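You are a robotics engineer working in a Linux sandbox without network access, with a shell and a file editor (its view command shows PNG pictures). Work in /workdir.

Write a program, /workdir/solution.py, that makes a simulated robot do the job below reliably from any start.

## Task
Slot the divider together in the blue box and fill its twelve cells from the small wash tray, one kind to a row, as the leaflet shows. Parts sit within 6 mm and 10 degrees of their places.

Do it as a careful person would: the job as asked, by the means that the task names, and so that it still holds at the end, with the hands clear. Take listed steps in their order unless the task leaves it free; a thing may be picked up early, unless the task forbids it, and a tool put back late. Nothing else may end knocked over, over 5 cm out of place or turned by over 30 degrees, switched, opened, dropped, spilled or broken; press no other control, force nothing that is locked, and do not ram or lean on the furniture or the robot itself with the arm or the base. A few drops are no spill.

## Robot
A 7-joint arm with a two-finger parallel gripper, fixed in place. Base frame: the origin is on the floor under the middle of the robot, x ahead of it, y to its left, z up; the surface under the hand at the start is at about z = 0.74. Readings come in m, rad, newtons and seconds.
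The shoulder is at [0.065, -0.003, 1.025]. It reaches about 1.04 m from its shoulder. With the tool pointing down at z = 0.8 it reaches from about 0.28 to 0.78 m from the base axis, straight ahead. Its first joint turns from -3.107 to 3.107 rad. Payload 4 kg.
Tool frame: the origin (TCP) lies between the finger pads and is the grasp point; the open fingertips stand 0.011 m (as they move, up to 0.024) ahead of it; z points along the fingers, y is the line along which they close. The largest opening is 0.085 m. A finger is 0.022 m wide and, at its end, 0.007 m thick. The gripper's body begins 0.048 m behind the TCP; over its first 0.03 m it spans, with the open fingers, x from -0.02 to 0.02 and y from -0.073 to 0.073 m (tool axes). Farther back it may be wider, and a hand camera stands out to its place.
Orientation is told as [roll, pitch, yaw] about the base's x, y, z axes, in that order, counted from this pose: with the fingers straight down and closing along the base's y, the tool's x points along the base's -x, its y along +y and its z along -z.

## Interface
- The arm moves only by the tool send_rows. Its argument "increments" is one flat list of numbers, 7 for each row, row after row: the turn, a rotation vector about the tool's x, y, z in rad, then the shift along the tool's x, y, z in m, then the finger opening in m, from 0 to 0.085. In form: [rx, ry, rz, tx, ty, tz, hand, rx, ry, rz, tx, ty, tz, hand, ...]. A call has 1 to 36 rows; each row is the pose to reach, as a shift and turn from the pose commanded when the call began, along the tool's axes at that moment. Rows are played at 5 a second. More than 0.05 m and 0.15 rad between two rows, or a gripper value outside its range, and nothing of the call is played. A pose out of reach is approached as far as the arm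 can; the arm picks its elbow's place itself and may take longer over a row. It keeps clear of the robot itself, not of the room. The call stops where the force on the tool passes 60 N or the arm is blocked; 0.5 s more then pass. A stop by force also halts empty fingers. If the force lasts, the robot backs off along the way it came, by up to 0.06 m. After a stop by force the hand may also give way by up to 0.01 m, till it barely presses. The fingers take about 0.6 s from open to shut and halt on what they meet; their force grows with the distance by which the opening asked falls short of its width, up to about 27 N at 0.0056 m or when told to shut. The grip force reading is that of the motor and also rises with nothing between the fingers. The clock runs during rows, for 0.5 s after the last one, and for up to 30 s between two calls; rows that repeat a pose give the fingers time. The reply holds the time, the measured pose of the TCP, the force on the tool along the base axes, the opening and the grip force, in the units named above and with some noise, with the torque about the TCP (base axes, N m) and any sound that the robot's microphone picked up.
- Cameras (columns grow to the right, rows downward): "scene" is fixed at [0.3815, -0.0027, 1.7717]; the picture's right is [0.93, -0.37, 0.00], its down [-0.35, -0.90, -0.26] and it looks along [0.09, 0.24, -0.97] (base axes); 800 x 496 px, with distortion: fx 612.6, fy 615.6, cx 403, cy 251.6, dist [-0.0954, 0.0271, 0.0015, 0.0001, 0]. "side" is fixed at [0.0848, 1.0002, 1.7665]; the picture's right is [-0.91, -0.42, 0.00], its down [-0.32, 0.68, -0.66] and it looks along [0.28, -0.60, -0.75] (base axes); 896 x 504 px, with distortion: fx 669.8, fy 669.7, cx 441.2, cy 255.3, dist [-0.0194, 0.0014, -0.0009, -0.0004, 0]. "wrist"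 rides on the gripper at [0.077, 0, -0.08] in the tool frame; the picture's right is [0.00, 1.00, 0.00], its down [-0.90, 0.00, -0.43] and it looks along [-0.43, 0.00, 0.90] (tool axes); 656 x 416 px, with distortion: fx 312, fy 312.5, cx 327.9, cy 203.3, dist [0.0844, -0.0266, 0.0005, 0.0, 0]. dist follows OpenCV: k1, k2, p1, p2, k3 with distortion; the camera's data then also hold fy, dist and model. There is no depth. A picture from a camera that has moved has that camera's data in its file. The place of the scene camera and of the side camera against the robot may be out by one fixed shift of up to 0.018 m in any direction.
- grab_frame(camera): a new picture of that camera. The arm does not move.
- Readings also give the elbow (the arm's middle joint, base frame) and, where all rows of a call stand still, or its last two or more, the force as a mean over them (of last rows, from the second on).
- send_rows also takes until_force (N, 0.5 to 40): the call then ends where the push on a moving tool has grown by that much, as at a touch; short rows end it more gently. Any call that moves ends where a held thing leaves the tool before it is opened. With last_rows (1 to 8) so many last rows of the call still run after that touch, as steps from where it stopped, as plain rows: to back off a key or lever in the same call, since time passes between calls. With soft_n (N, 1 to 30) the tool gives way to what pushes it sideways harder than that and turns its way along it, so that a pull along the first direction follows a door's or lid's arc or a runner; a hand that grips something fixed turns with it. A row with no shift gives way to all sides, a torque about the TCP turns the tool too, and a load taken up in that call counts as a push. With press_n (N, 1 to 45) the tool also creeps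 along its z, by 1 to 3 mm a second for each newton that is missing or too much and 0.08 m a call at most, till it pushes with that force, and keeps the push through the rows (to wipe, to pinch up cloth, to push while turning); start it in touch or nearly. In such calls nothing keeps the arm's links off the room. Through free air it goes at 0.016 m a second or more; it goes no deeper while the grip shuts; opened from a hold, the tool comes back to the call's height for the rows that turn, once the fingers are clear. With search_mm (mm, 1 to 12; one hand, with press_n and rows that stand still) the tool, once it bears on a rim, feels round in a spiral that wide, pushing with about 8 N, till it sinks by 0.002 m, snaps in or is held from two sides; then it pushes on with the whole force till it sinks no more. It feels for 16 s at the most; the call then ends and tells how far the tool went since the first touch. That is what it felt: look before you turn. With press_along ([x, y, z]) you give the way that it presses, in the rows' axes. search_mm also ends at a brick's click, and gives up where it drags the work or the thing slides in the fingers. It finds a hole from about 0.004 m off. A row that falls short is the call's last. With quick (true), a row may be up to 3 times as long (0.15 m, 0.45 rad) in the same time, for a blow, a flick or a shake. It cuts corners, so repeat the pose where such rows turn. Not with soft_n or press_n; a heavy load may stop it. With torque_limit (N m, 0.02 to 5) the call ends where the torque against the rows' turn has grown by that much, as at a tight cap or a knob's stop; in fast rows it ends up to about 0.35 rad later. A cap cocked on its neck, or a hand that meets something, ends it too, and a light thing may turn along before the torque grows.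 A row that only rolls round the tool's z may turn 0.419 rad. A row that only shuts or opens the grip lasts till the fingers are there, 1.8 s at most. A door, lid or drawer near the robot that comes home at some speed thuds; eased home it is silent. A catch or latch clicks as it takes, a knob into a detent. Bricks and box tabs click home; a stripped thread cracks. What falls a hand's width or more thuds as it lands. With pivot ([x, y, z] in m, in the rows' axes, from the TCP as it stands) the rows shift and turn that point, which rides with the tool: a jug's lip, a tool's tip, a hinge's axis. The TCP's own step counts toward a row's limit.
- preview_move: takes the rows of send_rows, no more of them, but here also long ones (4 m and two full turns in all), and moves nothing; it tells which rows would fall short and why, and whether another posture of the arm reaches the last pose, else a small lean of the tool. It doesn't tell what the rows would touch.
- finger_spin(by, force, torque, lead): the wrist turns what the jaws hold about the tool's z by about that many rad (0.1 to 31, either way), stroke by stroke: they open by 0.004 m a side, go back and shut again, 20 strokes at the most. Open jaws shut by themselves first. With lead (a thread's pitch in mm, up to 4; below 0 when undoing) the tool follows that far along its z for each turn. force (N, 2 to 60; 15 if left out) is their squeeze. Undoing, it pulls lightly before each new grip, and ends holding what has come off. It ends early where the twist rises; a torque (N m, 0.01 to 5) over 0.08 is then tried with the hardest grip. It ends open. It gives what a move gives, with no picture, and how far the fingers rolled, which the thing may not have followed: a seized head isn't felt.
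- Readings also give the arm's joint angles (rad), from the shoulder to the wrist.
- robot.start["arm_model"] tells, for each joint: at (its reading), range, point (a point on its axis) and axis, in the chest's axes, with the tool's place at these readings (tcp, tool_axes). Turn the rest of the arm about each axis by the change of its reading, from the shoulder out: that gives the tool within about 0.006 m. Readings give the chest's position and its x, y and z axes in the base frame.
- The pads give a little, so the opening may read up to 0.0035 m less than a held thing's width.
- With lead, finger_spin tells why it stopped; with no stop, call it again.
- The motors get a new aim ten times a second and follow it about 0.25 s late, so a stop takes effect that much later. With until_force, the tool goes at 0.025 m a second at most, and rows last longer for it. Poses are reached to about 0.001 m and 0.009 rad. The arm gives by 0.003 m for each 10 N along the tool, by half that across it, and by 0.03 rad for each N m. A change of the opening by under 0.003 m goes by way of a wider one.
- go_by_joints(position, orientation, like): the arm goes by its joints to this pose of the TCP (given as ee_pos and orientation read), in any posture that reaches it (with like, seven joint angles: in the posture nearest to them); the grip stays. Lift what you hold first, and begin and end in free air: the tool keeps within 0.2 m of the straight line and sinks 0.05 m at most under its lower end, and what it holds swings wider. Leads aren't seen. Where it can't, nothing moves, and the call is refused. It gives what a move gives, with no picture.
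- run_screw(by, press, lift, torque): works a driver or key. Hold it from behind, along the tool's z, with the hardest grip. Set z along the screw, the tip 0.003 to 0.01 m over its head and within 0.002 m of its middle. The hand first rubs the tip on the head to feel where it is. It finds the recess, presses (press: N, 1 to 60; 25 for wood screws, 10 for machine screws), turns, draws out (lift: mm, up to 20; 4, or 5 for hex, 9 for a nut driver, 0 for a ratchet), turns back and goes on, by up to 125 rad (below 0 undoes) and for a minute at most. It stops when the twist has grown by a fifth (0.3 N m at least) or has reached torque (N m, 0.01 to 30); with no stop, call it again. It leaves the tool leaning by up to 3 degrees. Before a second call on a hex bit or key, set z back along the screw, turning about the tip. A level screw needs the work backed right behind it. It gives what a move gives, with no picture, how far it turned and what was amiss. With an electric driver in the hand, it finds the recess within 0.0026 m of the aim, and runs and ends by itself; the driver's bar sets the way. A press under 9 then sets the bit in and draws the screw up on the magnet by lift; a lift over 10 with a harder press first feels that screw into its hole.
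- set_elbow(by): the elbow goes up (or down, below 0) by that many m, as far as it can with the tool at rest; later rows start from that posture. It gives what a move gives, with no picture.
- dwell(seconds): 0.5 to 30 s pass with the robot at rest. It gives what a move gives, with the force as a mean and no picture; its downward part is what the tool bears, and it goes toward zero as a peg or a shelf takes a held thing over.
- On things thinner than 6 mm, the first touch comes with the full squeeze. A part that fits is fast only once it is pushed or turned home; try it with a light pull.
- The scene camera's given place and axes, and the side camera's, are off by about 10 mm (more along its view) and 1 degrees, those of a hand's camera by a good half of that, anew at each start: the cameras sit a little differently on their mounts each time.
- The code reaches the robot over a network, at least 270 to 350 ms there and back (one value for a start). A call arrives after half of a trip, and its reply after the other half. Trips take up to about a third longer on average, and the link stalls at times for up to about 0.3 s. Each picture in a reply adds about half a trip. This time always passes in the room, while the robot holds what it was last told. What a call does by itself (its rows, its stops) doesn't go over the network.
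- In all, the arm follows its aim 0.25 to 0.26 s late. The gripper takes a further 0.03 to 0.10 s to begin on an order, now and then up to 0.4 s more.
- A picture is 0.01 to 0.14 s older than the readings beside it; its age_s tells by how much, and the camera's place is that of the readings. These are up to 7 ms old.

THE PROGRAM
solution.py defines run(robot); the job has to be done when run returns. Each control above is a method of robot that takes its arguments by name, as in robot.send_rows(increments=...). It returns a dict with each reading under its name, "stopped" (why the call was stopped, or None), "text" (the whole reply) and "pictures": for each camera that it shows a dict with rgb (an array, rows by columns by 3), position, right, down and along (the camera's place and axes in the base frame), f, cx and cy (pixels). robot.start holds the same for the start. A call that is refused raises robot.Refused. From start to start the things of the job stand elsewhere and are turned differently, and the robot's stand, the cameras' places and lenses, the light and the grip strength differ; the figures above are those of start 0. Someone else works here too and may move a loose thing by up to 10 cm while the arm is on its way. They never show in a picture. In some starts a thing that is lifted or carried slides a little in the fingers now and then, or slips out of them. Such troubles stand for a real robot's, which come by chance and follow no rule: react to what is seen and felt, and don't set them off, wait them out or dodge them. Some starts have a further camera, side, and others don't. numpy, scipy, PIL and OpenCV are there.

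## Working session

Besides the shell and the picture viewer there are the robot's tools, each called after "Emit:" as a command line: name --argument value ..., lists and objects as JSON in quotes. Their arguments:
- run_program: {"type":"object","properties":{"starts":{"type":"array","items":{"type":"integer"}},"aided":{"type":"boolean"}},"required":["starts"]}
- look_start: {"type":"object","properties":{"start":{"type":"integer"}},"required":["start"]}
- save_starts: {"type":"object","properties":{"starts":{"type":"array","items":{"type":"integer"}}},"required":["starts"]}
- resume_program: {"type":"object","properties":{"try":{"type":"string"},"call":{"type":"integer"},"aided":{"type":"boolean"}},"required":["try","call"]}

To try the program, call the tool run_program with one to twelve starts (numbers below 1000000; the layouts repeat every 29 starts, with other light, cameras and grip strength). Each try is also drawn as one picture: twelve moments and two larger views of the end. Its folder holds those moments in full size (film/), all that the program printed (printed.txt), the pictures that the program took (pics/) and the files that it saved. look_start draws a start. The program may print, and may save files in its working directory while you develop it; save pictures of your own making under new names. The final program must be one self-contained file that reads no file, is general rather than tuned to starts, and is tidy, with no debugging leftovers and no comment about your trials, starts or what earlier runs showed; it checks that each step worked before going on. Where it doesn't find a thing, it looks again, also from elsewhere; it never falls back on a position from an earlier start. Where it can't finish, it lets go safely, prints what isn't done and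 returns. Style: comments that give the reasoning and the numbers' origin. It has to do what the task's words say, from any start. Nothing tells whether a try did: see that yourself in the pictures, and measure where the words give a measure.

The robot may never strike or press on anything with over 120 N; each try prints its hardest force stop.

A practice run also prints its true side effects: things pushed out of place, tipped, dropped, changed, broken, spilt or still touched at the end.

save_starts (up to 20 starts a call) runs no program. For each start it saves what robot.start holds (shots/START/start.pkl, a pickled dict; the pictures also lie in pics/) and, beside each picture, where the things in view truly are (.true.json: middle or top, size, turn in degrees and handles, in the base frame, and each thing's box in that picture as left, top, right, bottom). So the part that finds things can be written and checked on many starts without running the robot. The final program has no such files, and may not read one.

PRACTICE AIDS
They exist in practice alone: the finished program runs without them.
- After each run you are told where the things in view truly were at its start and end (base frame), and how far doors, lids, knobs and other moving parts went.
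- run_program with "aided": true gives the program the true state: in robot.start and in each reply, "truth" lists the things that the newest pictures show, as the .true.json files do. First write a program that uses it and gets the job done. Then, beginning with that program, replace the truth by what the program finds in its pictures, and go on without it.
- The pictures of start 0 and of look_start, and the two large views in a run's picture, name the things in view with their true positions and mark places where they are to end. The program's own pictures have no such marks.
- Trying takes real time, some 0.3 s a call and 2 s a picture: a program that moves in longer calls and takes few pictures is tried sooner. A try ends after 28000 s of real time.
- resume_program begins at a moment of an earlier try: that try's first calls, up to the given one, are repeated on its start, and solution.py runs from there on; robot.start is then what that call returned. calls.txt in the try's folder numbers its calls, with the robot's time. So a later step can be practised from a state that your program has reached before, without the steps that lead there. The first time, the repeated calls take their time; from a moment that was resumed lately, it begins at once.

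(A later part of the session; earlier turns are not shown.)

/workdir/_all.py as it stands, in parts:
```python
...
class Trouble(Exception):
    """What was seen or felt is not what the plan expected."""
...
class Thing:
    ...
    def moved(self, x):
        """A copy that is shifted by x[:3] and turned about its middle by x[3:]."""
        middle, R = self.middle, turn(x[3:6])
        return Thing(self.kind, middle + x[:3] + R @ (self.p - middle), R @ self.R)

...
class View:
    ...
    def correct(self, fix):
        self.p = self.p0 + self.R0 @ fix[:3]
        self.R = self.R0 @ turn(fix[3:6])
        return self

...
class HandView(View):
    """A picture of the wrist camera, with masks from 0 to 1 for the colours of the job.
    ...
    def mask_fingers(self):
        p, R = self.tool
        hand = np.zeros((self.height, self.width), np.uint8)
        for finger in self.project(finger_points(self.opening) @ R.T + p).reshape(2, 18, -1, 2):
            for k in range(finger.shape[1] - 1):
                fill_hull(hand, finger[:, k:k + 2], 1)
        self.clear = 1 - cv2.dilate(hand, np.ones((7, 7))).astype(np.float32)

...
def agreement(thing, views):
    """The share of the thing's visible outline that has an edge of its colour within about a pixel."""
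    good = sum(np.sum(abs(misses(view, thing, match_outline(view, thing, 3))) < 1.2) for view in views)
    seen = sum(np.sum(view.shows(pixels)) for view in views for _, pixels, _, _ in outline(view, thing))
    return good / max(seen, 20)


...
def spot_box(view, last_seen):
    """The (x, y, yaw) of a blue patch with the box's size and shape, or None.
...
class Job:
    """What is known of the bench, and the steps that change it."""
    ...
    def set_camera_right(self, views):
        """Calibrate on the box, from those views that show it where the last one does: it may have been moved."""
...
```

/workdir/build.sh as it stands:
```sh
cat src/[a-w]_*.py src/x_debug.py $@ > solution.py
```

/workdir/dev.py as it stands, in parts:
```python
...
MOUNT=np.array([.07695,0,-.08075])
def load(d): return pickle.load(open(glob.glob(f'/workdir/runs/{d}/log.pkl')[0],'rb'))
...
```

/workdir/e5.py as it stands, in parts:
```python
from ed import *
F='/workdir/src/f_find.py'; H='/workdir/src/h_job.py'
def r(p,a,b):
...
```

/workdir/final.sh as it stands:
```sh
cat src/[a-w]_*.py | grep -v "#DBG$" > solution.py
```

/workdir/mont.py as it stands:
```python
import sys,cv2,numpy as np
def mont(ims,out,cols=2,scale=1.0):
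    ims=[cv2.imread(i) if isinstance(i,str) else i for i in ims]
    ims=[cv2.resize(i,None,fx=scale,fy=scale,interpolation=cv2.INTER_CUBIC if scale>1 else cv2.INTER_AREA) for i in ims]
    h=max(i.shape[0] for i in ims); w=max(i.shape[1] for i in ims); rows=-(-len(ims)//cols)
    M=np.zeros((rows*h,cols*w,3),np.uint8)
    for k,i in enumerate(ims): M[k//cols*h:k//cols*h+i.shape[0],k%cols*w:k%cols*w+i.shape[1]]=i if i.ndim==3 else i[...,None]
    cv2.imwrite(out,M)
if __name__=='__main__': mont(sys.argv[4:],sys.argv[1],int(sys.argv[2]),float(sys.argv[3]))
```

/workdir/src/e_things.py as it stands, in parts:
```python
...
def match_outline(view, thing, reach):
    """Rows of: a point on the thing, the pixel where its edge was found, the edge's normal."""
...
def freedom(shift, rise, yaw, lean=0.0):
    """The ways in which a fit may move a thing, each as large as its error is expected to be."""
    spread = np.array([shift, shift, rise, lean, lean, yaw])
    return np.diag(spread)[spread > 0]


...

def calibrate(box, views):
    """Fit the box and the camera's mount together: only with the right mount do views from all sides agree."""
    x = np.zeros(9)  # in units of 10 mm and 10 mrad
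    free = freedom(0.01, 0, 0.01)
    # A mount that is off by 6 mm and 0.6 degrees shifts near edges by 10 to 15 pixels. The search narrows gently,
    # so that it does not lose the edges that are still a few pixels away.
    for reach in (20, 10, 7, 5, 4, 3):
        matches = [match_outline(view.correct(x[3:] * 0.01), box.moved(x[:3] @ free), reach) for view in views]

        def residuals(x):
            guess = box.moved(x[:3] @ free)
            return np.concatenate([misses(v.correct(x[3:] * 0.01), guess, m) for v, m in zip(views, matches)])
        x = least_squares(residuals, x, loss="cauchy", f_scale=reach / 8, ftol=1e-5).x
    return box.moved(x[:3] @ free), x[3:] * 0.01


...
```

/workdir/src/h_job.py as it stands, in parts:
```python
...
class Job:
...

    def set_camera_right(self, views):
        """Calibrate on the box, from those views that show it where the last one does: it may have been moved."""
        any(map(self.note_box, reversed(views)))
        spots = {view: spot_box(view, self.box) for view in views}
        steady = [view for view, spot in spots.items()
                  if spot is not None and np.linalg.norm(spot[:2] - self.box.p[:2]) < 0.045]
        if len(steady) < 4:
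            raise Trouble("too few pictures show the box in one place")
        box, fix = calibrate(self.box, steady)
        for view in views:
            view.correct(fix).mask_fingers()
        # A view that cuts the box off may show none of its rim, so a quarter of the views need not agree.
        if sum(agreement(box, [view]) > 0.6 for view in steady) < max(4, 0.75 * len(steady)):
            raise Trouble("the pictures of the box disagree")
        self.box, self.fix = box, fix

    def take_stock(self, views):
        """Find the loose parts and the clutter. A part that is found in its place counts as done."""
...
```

```bash
cd /workdir && sed -n 150,300p src/d_edges.py; cat t74.py
```

```text
        part = Thing(part.kind, part.middle - MIDDLE * UP, about_z(part.yaw))
    if part.is_strip and part.corners()[:, 2].max() < BENCH_Z + 0.007:
        return laid_flat(part, [*part.p[:2], BENCH_Z], unit(part.R[:, 2] * [1, 1, 0]))
    return Thing(part.kind, part.p + max(BENCH_Z - part.bottom, 0) * UP, part.R)


# ======================================================================================================================
# Pictures
# ======================================================================================================================

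# Weights of R, G and B that make each colour stand out; all but "dark" are nearly blind to greys.
TINTS = {"blue": (-0.5, -0.5, 1.0), "brass": (0.8, 0.2, -1.0), "red": (1.0, -1.0, 0.0),
         "green": (-1.0, 1.0, 0.0), "white": (1.0, -0.5, 0.0), "dark": (-0.4, -0.4, 0.0)}


def sample(image, pixels):
    """The image's values at an array of (column, row); zero outside it."""
    flat = np.asarray(pixels, np.float32).reshape(len(pixels), -1, 2)
    values = cv2.remap(image, flat, None, cv2.INTER_LINEAR, borderMode=cv2.BORDER_CONSTANT)
    return values.reshape(np.shape(pixels)[:-1] + image.shape[2:])


def fill_hull(image, pixels, value):
    hull = cv2.convexHull(np.round(np.reshape(pixels, (-1, 2)) * 16).astype(np.int32))
    cv2.fillConvexPoly(image, hull, value, cv2.LINE_8, 4)


def is_bench(a, b):
    """The bench's dull green has about three quarters as much red as green, and as much blue as green."""
    return (a < -0.13) & (a > -0.55) & (abs(b) < 0.15) & (a + b < -0.17)


class View:
    """A picture with its camera. `fix` is a shift and a turn, in the camera's axes, that sets its mount right."""

    def __init__(self, picture, fix=(0.0,) * 6):
        self.rgb = np.ascontiguousarray(picture["rgb"])
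        self.height, self.width = self.rgb.shape[:2]
        self.focal = np.array([picture["f"], picture.get("fy", picture["f"])])
        self.centre = np.array([picture["cx"], picture["cy"]])
        self.dist = np.array(picture.get("dist", np.zeros(5)), float)
        self.p0 = np.array(picture["position"], float)
        u, _, vt = np.linalg.svd(np.c_[picture["right"], picture["down"], picture["along"]])
        self.R0 = u @ vt  # the given axes are rounded; this is the nearest true rotation
        self.correct(fix)

    def correct(self, fix):
        self.p = self.p0 + self.R0 @ fix[:3]
        self.R = self.R0 @ turn(fix[3:6])
        return self

    def project(self, points):
        """The pixels of points. Those far outside the view are held at its side, where the lens model still holds."""
        q = (np.asarray(points) - self.p) @ self.R
        depth = np.maximum(q[..., 2], 1e-3)
        x, y = np.clip(q[..., 0] / depth, -1.5, 1.5), np.clip(q[..., 1] / depth, -1.2, 1.2)
        k1, k2, p1, p2, k3 = self.dist
        r2 = x * x + y * y
        gain = 1 + r2 * (k1 + r2 * (k2 + r2 * k3))
        u = x * gain + 2 * p1 * x * y + p2 * (r2 + 2 * x * x)
        v = y * gain + 2 * p2 * x * y + p1 * (r2 + 2 * y * y)
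        return np.stack([u, v], -1) * self.focal + self.centre

    def on_level(self, pixels, z):
        """Where the rays through a list of pixels meet the height z."""
        flat = ((np.asarray(pixels, float) - self.centre) / self.focal).reshape(-1, 1, 2)
        ideal = cv2.undistortPointsIter(flat, np.eye(3), self.dist, None, None, (3, 20, 1e-9))[:, 0]
        rays = unit(np.c_[ideal, np.ones(len(ideal))]) @ self.R.T
        return self.p + rays * ((z - self.p[2]) / np.minimum(rays[:, 2:], -1e-3))

    def chroma(self):
        """log(red / green) and log(blue / green), which shade leaves alone; the 10 calms the grain of dark pixels."""
        log = np.log(self.rgb.astype(np.float32) + 10)
        return log[..., 0] - log[..., 1], log[..., 2] - log[..., 1]


class HandView(View):
    """A picture of the wrist camera, with masks from 0 to 1 for the colours of the job.

    `clear` is where the fingers do not hide the view; `screens` are solids that may hide the thing looked for.
    """

    def __init__(self, picture, fix, mount, opening):
        super().__init__(picture, fix)
        self.tints, self.screens = {}, []
        R = self.R0 @ CAMERA_AXES.T
        self.tool, self.opening = (self.p0 - R @ mount, R), opening
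        self.mask_fingers()

        # The bench serves as a colour card: it is brought to a chroma of (-0.27, 0) and a brightness of 1.
        a, b = (cv2.GaussianBlur(c, (0, 0), 0.7) for c in self.chroma())
        bright = self.rgb.mean(2, dtype=np.float32)
        bench = is_bench(a, b)
        if bench.mean() > 0.03:
            a, b = a - np.median(a[bench]) - 0.27, b - np.median(b[bench])
            bright /= np.median(bright[bench])
        # Each ramp lies between the bench's chroma and the colour's own. Brass and the tan strips both lack blue.
        self.red = ramp(a + 0.3 * b, 0.15, 0.4) * ramp(a, 0.15, 0.3)
        self.green = ramp(-a, 0.45, 0.65) * ramp(-b, 0.03, 0.12)
        self.part = np.maximum.reduce([ramp(-b, 0.12, 0.3), self.red, self.green])
        self.brass = self.part - np.maximum(self.red, self.green)
        self.bench = (is_bench(a - 0.06, b) & (bright > 0.35)).astype(np.float32)
        self.white = ramp(bright, 1.1, 1.25) * (1 - self.bench)

    def mask_fingers(self):
        p, R = self.tool
        hand = np.zeros((self.height, self.width), np.uint8)
        for finger in self.project(finger_points(self.opening) @ R.T + p).reshape(2, 18, -1, 2):
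            for k in range(finger.shape[1] - 1):
                fill_hull(hand, finger[:, k:k + 2], 1)
        self.clear = 1 - cv2.dilate(hand, np.ones((7, 7))).astype(np.float32)

    def tint(self, colour):
        if colour not in self.tints:
            self.tints[colour] = self.rgb.astype(np.float32) @ np.array(TINTS[colour], np.float32)
        return self.tints[colour]

    def shows(self, pixels):
        return sample(self.clear, pixels) > 0.99

    def silhouette(self, things, margin):
        mask = np.zeros((self.height, self.width), np.uint8)
        for thing in things:
            for corners, _ in SHAPES[thing.kind]:
                fill_hull(mask, self.project(thing.at(corners)), 1)
        return cv2.dilate(mask, np.ones((2 * margin + 1,) * 2)).astype(np.float32)

    def screened(self, points, solids):
        """Which points are hidden by a solid? Parts are 6 cm high, so that much of each line of sight is tried."""
        sight = points + np.arange(0.002, 0.06, 0.002)[:, None, None] * unit(self.p - points)
        hidden = np.zeros(len(points), bool)
        for solid in near_to(solids, sight.reshape(-1, 3), 0):
            hidden |= (solid.distance(sight) < 0).any(0)
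        return hidden


def explain(views, things):
    """Mark in each view the pixels that these things do not account for (`open`) and the parts among them (`news`)."""
    for view in views:
        view.open = view.clear * (1 - view.silhouette(things, 1) * view.part)
        view.news = view.open * view.part
from dev import *
import os
from PIL import Image
def pic(f):
    j=json.load(open(f[:-4]+'.json')); j['rgb']=np.array(Image.open(f).convert('RGB')); return j
def cal2(box, views, fs, extra):
    x = np.zeros(9+len(extra)); free = freedom(0.01, 0, 0.01); f0=views[0].focal.copy(); c0=views[0].centre.copy()
    def put(v,x):
        e=dict(zip(extra,x[9:])); v.focal=f0*(1+.01*e.get('f',0)); v.centre=c0+[e.get('cx',0),e.get('cy',0)]; return v.correct(x[3:9]*.01)
    for reach in (20, 10, 6, 5, 5):
        matches = [match_outline(put(view,x), box.moved(x[:3] @ free), reach) for view in views]
        def residuals(x):
            guess = box.moved(x[:3] @ free)
            return np.concatenate([misses(put(v,x), guess, m) for v, m in zip(views, matches)])
        x = least_squares(residuals, x, loss="cauchy", f_scale=max(reach / 8,fs), ftol=1e-5).x
    r=residuals(x); b=box.moved(x[:3] @ free)
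    print('  fs',fs,extra,'box',b.p[:2]*1e3,'fix',x[3:9]*10,x[9:],'rms %.2f'%np.sqrt(np.mean(np.minimum(r*r,9))))
    for v in views:
        m=match_outline(v,b,5); e=misses(v,b,m); s=[]
        for ax in (0,1):
            for sg in (-1,1):
                k=abs(m[:,ax]-sg*BOX_HALF[ax])<1e-5; s.append(f"{np.median(e[k]):5.1f}" if k.sum()>5 else '     ')
        print('     [',*s,end=']')
    print()
    for v in views: v.focal=f0; v.centre=c0
for d in ['031_start2002','024_start27','014_start2','031_start2001']:
    F=sorted(glob.glob(f'runs/{d}/pics/*_wrist.png'))[1:14]
    mount=np.array([.0738,0,-.0742]) if '2002' in d else MOUNT
    V=[HandView(pic(f),np.zeros(6),mount,0.01) for f in F]
    j=Job.__new__(Job); j.done=set(); j.box=None
    any(map(j.note_box,reversed(V[:10]))); j.set_camera_right(V)
    S=[v for v in V if agreement(j.box,[v])>.5]
    print(d)
    cal2(j.box,S,.4,[]); cal2(j.box,S,2,[]); cal2(j.box,S,2,['f']); cal2(j.box,S,2,['f','cx','cy'])
```

```bash
cd /workdir && python - <<'E'
p='src/e_things.py'; s=open(p).read()
a=s.index("def calibrate(box, views):"); b=s.index("        matches = [match_outline(view.correct(x[3:] * 0.01)")
new='''def calibrate(box, views, fix):
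    """Fit the box and the camera's mount together: only with the right mount do views from all sides agree."""
    x = np.r_[0, 0, 0, fix * 100]  # in units of 10 mm and 10 mrad
    free = freedom(0.01, 0, 0.01)
    for reach in (20, 10, 6, 4):  # a mount that is off by 6 mm and 0.6 degrees shifts near edges by 10 to 15 pixels
'''
s=s[:a]+new+s[b:]
open(p,'w').write(s)
p='src/h_job.py'; s=open(p).read()
old='''        box, fix = calibrate(self.box, steady)
        for view in views:
            view.correct(fix).mask_fingers()
'''
new='''        box, fix = self.box, self.fix
        for _ in range(2):  # the second round knows where in the pictures the fingers are
            box, fix = calibrate(box, steady, fix)
            for view in views:
                view.correct(fix).mask_fingers()
'''
assert old in s
open(p,'w').write(s.replace(old,new))
E
sed -i 's/j.done=set(); j.box=None/j.done=set(); j.box=None; j.fix=np.zeros(6)/' t72.py
sh build.sh && time ./py t72.py
```

```text
runs/031_start2001 [-2.55  4.17 -7.44 -7.32 -6.4   9.05] [0.97 0.97 0.97]  0.9/2.3  1.9/2.8  0.2/0.5  0.5/1.1  FAIL too few pictures show the box in one place [  8.  -8. -22.  18. -18. -18.]
runs/031_start2002 [ -3.69   5.79 -19.56  -4.47  -3.41   0.02] [0.97 0.61 0.9 ]  0.1/0.4  1.9/3.6  1.6/3.8  1.9/3.6  1.9/3.6
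runs/031_start2003 [ 2.59 -0.08  3.24 -5.36  1.66  0.74] [0.96 0.95 0.98]  0.2/0.5  0.7/1.3  0.2/0.7  FAIL the pictures of the box disagree [ -8.   8.  22. -18. -18. -18.]  0.2/0.8
runs/031_start2004 [-1.45  3.44 -2.76 -1.05 10.86  2.41] [0.98 0.97 0.96]  0.8/1.8  0.5/2.4  0.5/2.4  0.4/1.1  0.1/0.3
runs/031_start2005 [-2.32 -1.64 -7.82  1.37  4.26  1.11] [0.95 0.97 0.96]  0.1/0.3  2.1/3.9  1.3/2.8  0.3/1.1  FAIL the pictures of the box disagree [  8.   8. -22.  18.  18.  18.]
runs/031_start2006 [ 3.04  0.99 -7.42  2.84 -8.35 -6.17] [0.98 0.96 0.97]  0.1/0.2  0.4/1.1  0.4/1.1  0.1/0.2  0.4/1.0
runs/031_start2007 [ 5.84 -7.1   2.3   9.   -6.47 -2.89] [0.98 0.97 0.98]  1.1/2.4  1.1/2.4  1.1/2.4  0.4/1.3  0.1/0.4
runs/031_start2008 [-1.16  2.27  4.07 -1.03 -1.6  -0.25] [0.97 0.96 0.97]  0.0/0.0  1.0/2.3  1.1/2.4  0.2/1.0  0.5/1.8
runs/031_start2009 [ 3.9  -7.24 -3.62  7.62 -3.18 -4.35] [0.98 0.96 0.95]  0.1/0.1  0.8/1.5  0.1/0.5  0.6/1.5  0.8/1.5
runs/031_start2010 [ 3.57  9.14 -8.05  3.46  9.76  1.03] [0.97 0.97 0.97]  FAIL too few pictures show the box in one place [  8.  -8.  22.  18.  18. -18.]  1.1/2.8  0.5/1.8  1.6/3.7  1.6/3.6
real	0m16.029s
user	0m28.578s
sys	0m1.976s
```

```bash
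cd /workdir && grep -n "def spot_box" -A32 src/*.py | cut -d- -f3- | head -50; cat > t75.py <<'E'
from dev import *
from PIL import Image
def pic(f):
    j=json.load(open(f[:-4]+'.json')); j['rgb']=np.array(Image.open(f).convert('RGB')); return j
for d in sorted(glob.glob('runs/031_*')):
    F=sorted(glob.glob(f'{d}/pics/*_wrist.png'))[1:14]
    mount=np.array([.0738,0,-.0742]) if '2002' in d else MOUNT
    V=[HandView(pic(f),np.zeros(6),mount,0.01) for f in F]
    j=Job.__new__(Job); j.done=set(); j.box=None; j.fix=np.zeros(6)
    any(map(j.note_box,reversed(V[:10]))); any(map(j.note_box,reversed(V)))
    sp=[spot_box(v,j.box) for v in V]
    print(d,[None if s is None else round(1e3*np.linalg.norm(s[:2]-j.box.p[:2])) for s in sp])
    j.set_camera_right(V)
    sp=[spot_box(v,j.box) for v in V]
    print('    after',[None if s is None else round(1e3*np.linalg.norm(s[:2]-j.box.p[:2])) for s in sp], np.array([agreement(j.box,[v]) for v in V]))
E
./py t75.py
```

```text
src/f_find.py:84:def spot_box(view, last_seen):
    """The (x, y, yaw) of a blue patch with the box's size and shape, or None.

    Larger things are blue too, and the picture's edge may cut them to that size. So a cut patch only counts within
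    12 cm of the box as it was last seen, which is a little more than others may move it.
    """
    a, b = view.chroma()
    blue = np.clip(b, 0.0, 0.6) + np.clip(-a - 0.3, 0, 0.4) * (b > 0)  # more blue, or less red, than the bench
    mask = cv2.morphologyEx((blue * view.clear > 0.4).astype(np.uint8), cv2.MORPH_OPEN, np.ones((2, 2)))
    mask = cv2.morphologyEx(mask, cv2.MORPH_CLOSE, np.ones((15, 15)))  # bridges the strips
    found = []
    for contour in cv2.findContours(mask, cv2.RETR_EXTERNAL, cv2.CHAIN_APPROX_NONE)[0]:
        if len(contour) > 100:
            flat = view.on_level(cv2.convexHull(contour)[:, 0], BENCH_Z + BOX_HEIGHT)[:, :2].astype(np.float32)
            centre, size, angle = cv2.minAreaRect(flat)
            misfit = np.abs(np.sort(size)[::-1] - 2 * BOX_HALF - 0.004).max()  # a wall seen from outside adds to it
            whole = (contour > 0).all() and (contour + 1 < [view.width, view.height]).all()
            near = last_seen and np.linalg.norm(centre - last_seen.p[:2]) < 0.12
            if (whole or near) and misfit < 0.018 and cv2.contourArea(flat) > 0.85 * size[0] * size[1]:
                found.append((misfit, [*centre, (angle + 90 * (size[0] < size[1])) * DEG]))
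    return np.array(min(found)[1]) if found else None


def standing_guesses(bench, views, boards, box):
    """Lists of guesses for the upright parts outside the box.

    All parts stand through the heights of 38 to 46 mm, where rack and tray do not. Only a point inside a part has
    a part's colour from every side, so the mean over the views is a cut in which strips are lines and fittings dots.
    """
    grid = plan_grid(bench)
    seen = np.ma.concatenate([sightings(views, grid + z * UP, "part", boards) for z in (0.038, 0.046)])
    plan = seen.mean(0).filled(0) * (abs(box.local(grid)[..., :2]) > BOX_HALF).any(2)
    plan[in_print(grid + 0.042 * UP, boards)] = 0
runs/031_start2001 [15, 4, None, 4, 12, 18, 30, 29, None, None, 20, 17, 4]
    after [2, 13, None, 7, 3, 5, 12, 8, None, None, None, 2, 2] [0.98 1.   0.6  0.97 0.99 0.99 0.99 0.95 1.   0.94 0.97 0.97 0.97]
runs/031_start2002 [8, 25, None, 23, 17, 3, None, None, None, None, None, None, None]
    after [2, 5, None, None, 3, 5, None, None, None, None, 3, 1, 1] [0.96 1.   0.92 1.   0.99 0.98 1.   0.8  0.   0.   0.97 0.61 0.9 ]
runs/031_start2003 [9, None, None, 9, 4, None, None, 7, 16, None, 7, 7, 4]
    after [2, None, None, 5, 3, None, None, 10, 21, None, 1, 2, 2] [0.97 0.97 0.15 1.   0.98 1.   0.   0.99 0.95 0.94 0.96 0.95 0.98]
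runs/031_start2004 [7, 20, None, 6, 5, 18, None, None, None, None, 10, 9, 0]
    after [2, 22, None, 4, 3, 21, None, 7, None, None, 1, 2, 2] [0.99 0.97 0.97 0.99 0.98 0.99 0.   0.98 0.85 1.   0.98 0.97 0.96]
runs/031_start2005 [9, 18, None, 10, 8, 17, None, None, 38, 27, 5, 6, 2]
    after [2, 9, None, 4, 3, 8, None, None, 32, 20, 3, 1, 3] [0.99 0.98 0.97 1.   0.98 0.98 0.   0.99 0.25 0.97 0.95 0.97 0.96]
runs/031_start2006 [3, 9, None, 8, 8, 7, None, 18, None, None, 4, 4, 3]
    after [1, 6, None, 3, 4, 5, None, None, None, None, 1, 1, 1] [0.99 1.   0.95 0.93 0.98 0.99 1.   0.97 0.   0.5  0.98 0.96 0.97]
runs/031_start2007 [21, None, None, 22, 9, None, None, 13, 8, 10, 26, 19, 6]
    after [3, None, None, 5, 3, None, None, 10, 13, 8, 0, 1, 2] [0.98 0.97 0.   0.99 1.   0.96 0.   0.98 0.98 0.96 0.98 0.97 0.98]
runs/031_start2008 [5, None, None, None, 5, 5, 16, 7, None, 4, 5, 5, 3]
    after [1, None, None, 7, 3, 7, 20, 6, None, 5, 1, 2, 1] [0.96 0.   0.   0.96 0.97 0.91 0.97 1.   0.82 0.98 0.97 0.96 0.97]
runs/031_start2009 [22, None, None, 24, 8, None, None, 11, 4, 5, 21, 13, 2]
    after [0, None, None, 6, 2, None, None, 7, 11, 11, 1, 4, 2] [0.96 0.   0.   0.99 1.   1.   0.96 0.99 0.99 1.   0.98 0.96 0.95]
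runs/031_start2010 [14, 17, None, 17, 7, 7, None, 21, None, None, 21, 14, 3]
    after [2, 11, None, 6, 3, 5, None, 11, None, None, 2, 1, 2] [1.   1.   0.95 0.99 0.99 0.93 0.95 1.   0.   0.95 0.97 0.97 0.97]
```

```bash
cd /workdir && python - <<'E'
p='src/h_job.py'; s=open(p).read()
a=s.index("    def set_camera_right(self, views):"); b=s.index("        # A view that cuts the box off may show")
new='''    def set_camera_right(self, views):
        """Calibrate on the box, from those views that show it where the last one does: it may have been moved.

        A wrong mount gives the box a wrong size in close views, so some of these only join in the second round.
        """
        fix = self.fix
        for fewest in (3, 4):
            any(map(self.note_box, reversed(views)))
            spots = {view: spot_box(view, self.box) for view in views}
            steady = [view for view, spot in spots.items()
                      if spot is not None and np.linalg.norm(spot[:2] - self.box.p[:2]) < 0.045]
            if len(steady) < fewest:
                raise Trouble("too few pictures show the box in one place")
            box, fix = calibrate(self.box, steady, fix)
            for view in views:
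                view.correct(fix).mask_fingers()
'''
s=s[:a]+new+s[b:]
open(p,'w').write(s)
E
sh build.sh && time ./py t72.py; ./py t75.py | grep after
```

```text
runs/031_start2001 [-2.56  4.47 -7.42 -6.85 -6.43  9.06] [0.95 0.96 0.98]  0.0/0.1  0.4/0.6  0.0/0.0  0.0/0.0  FAIL too few pictures show the box in one place [  8.  -8. -22.  18. -18. -18.]
runs/031_start2002 [ -3.26   3.52 -20.13 -10.    -3.63  -0.6 ] [0.93 0.97 0.96]  0.0/0.0  0.0/0.0  0.0/0.0  0.0/0.0  0.0/0.0
runs/031_start2003 [ 2.59 -0.08  3.24 -5.37  1.66  0.74] [0.96 0.95 0.98]  0.0/0.0  0.0/0.0  0.0/0.0  0.0/0.1  0.0/0.0
runs/031_start2004 [-1.47  3.45 -2.74 -1.01 10.93  2.34] [0.97 0.97 0.96]  0.0/0.1  0.0/0.0  0.0/0.0  0.0/0.0  0.0/0.0
runs/031_start2005 [-2.32 -1.64 -7.82  1.37  4.26  1.12] [0.95 0.97 0.96]  0.0/0.0  0.0/0.0  0.0/0.0  0.0/0.0  0.0/0.0
runs/031_start2006 [ 3.1   0.94 -7.46  2.72 -8.55 -6.08] [0.98 0.96 0.97]  0.0/0.0  0.0/0.0  0.0/0.0  0.0/0.0  0.0/0.0
runs/031_start2007 [ 5.84 -7.1   2.3   9.   -6.47 -2.89] [0.98 0.97 0.98]  0.0/0.0  0.0/0.0  0.0/0.0  0.0/0.1  0.0/0.0
runs/031_start2008 [-0.98  2.28  4.18 -1.04 -2.37  0.07] [0.97 0.95 0.97]  0.0/0.0  0.0/0.0  0.0/0.0  0.0/0.0  0.0/0.0
runs/031_start2009 [ 3.9  -7.24 -3.62  7.62 -3.18 -4.35] [0.98 0.96 0.95]  0.0/0.0  0.0/0.0  0.0/0.0  0.0/0.0  0.0/0.0
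runs/031_start2010 [ 3.57  9.14 -8.05  3.45  9.76  1.03] [0.97 0.97 0.97]  1.0/2.4  0.1/1.3  0.1/1.4  0.0/0.0  0.1/1.4
    after [2, 13, None, 7, 4, 5, 12, 8, None, None, None, 1, 2] [0.98 1.   0.6  0.93 0.99 0.99 0.99 0.94 1.   0.94 0.95 0.96 0.98]
    after [2, 5, None, None, 3, 5, None, None, None, None, 2, 1, 2] [0.97 0.98 0.74 1.   1.   0.99 1.   0.98 0.   0.   0.93 0.97 0.96]
    after [2, None, None, 5, 3, None, None, 10, 21, None, 1, 2, 2] [0.97 0.97 0.15 1.   0.98 1.   0.   0.99 0.95 0.94 0.96 0.95 0.98]
    after [2, 22, None, 4, 3, 21, None, 7, None, None, 1, 2, 2] [0.99 0.97 0.97 0.99 0.98 0.99 0.   0.98 0.85 0.99 0.97 0.97 0.96]
    after [2, 9, None, 4, 3, 8, None, None, 32, 20, 3, 1, 3] [0.99 0.98 0.97 1.   0.98 0.98 0.   0.99 0.25 0.97 0.95 0.97 0.96]
    after [1, 6, None, 3, 4, 5, None, None, None, None, 1, 1, 1] [0.98 1.   0.95 0.94 0.98 0.99 1.   0.99 0.   0.5  0.98 0.96 0.97]
    after [3, None, None, 5, 3, None, None, 10, 13, 8, 0, 1, 2] [0.98 0.97 0.   0.99 1.   0.96 0.   0.98 0.98 0.96 0.98 0.97 0.98]
    after [1, None, None, 7, 3, 7, 20, 6, None, 5, 1, 2, 1] [0.98 0.   0.   1.   0.99 0.91 0.97 1.   0.83 0.98 0.97 0.95 0.97]
    after [0, None, None, 6, 2, None, None, 7, 11, 11, 1, 4, 2] [0.96 0.   0.   0.99 1.   1.   0.96 0.99 0.99 1.   0.98 0.96 0.95]
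    after [2, 11, None, 6, 3, 5, None, 11, None, None, 2, 1, 2] [1.   1.   0.95 0.99 0.99 0.93 0.95 1.   0.   0.95 0.97 0.97 0.97]
real	0m19.938s
user	0m34.593s
sys	0m2.379s
```

```bash
cd /workdir && sh final.sh && ./py lint.py | grep -v " top$"; wc solution.py; grep -c DBG solution.py; cp solution.py old/solution_037.py
```

```text
unused ['brass', '_', 'run']
self attrs undefined {'mean'}
long [] words []
  2061  13485 104844 solution.py
0
```

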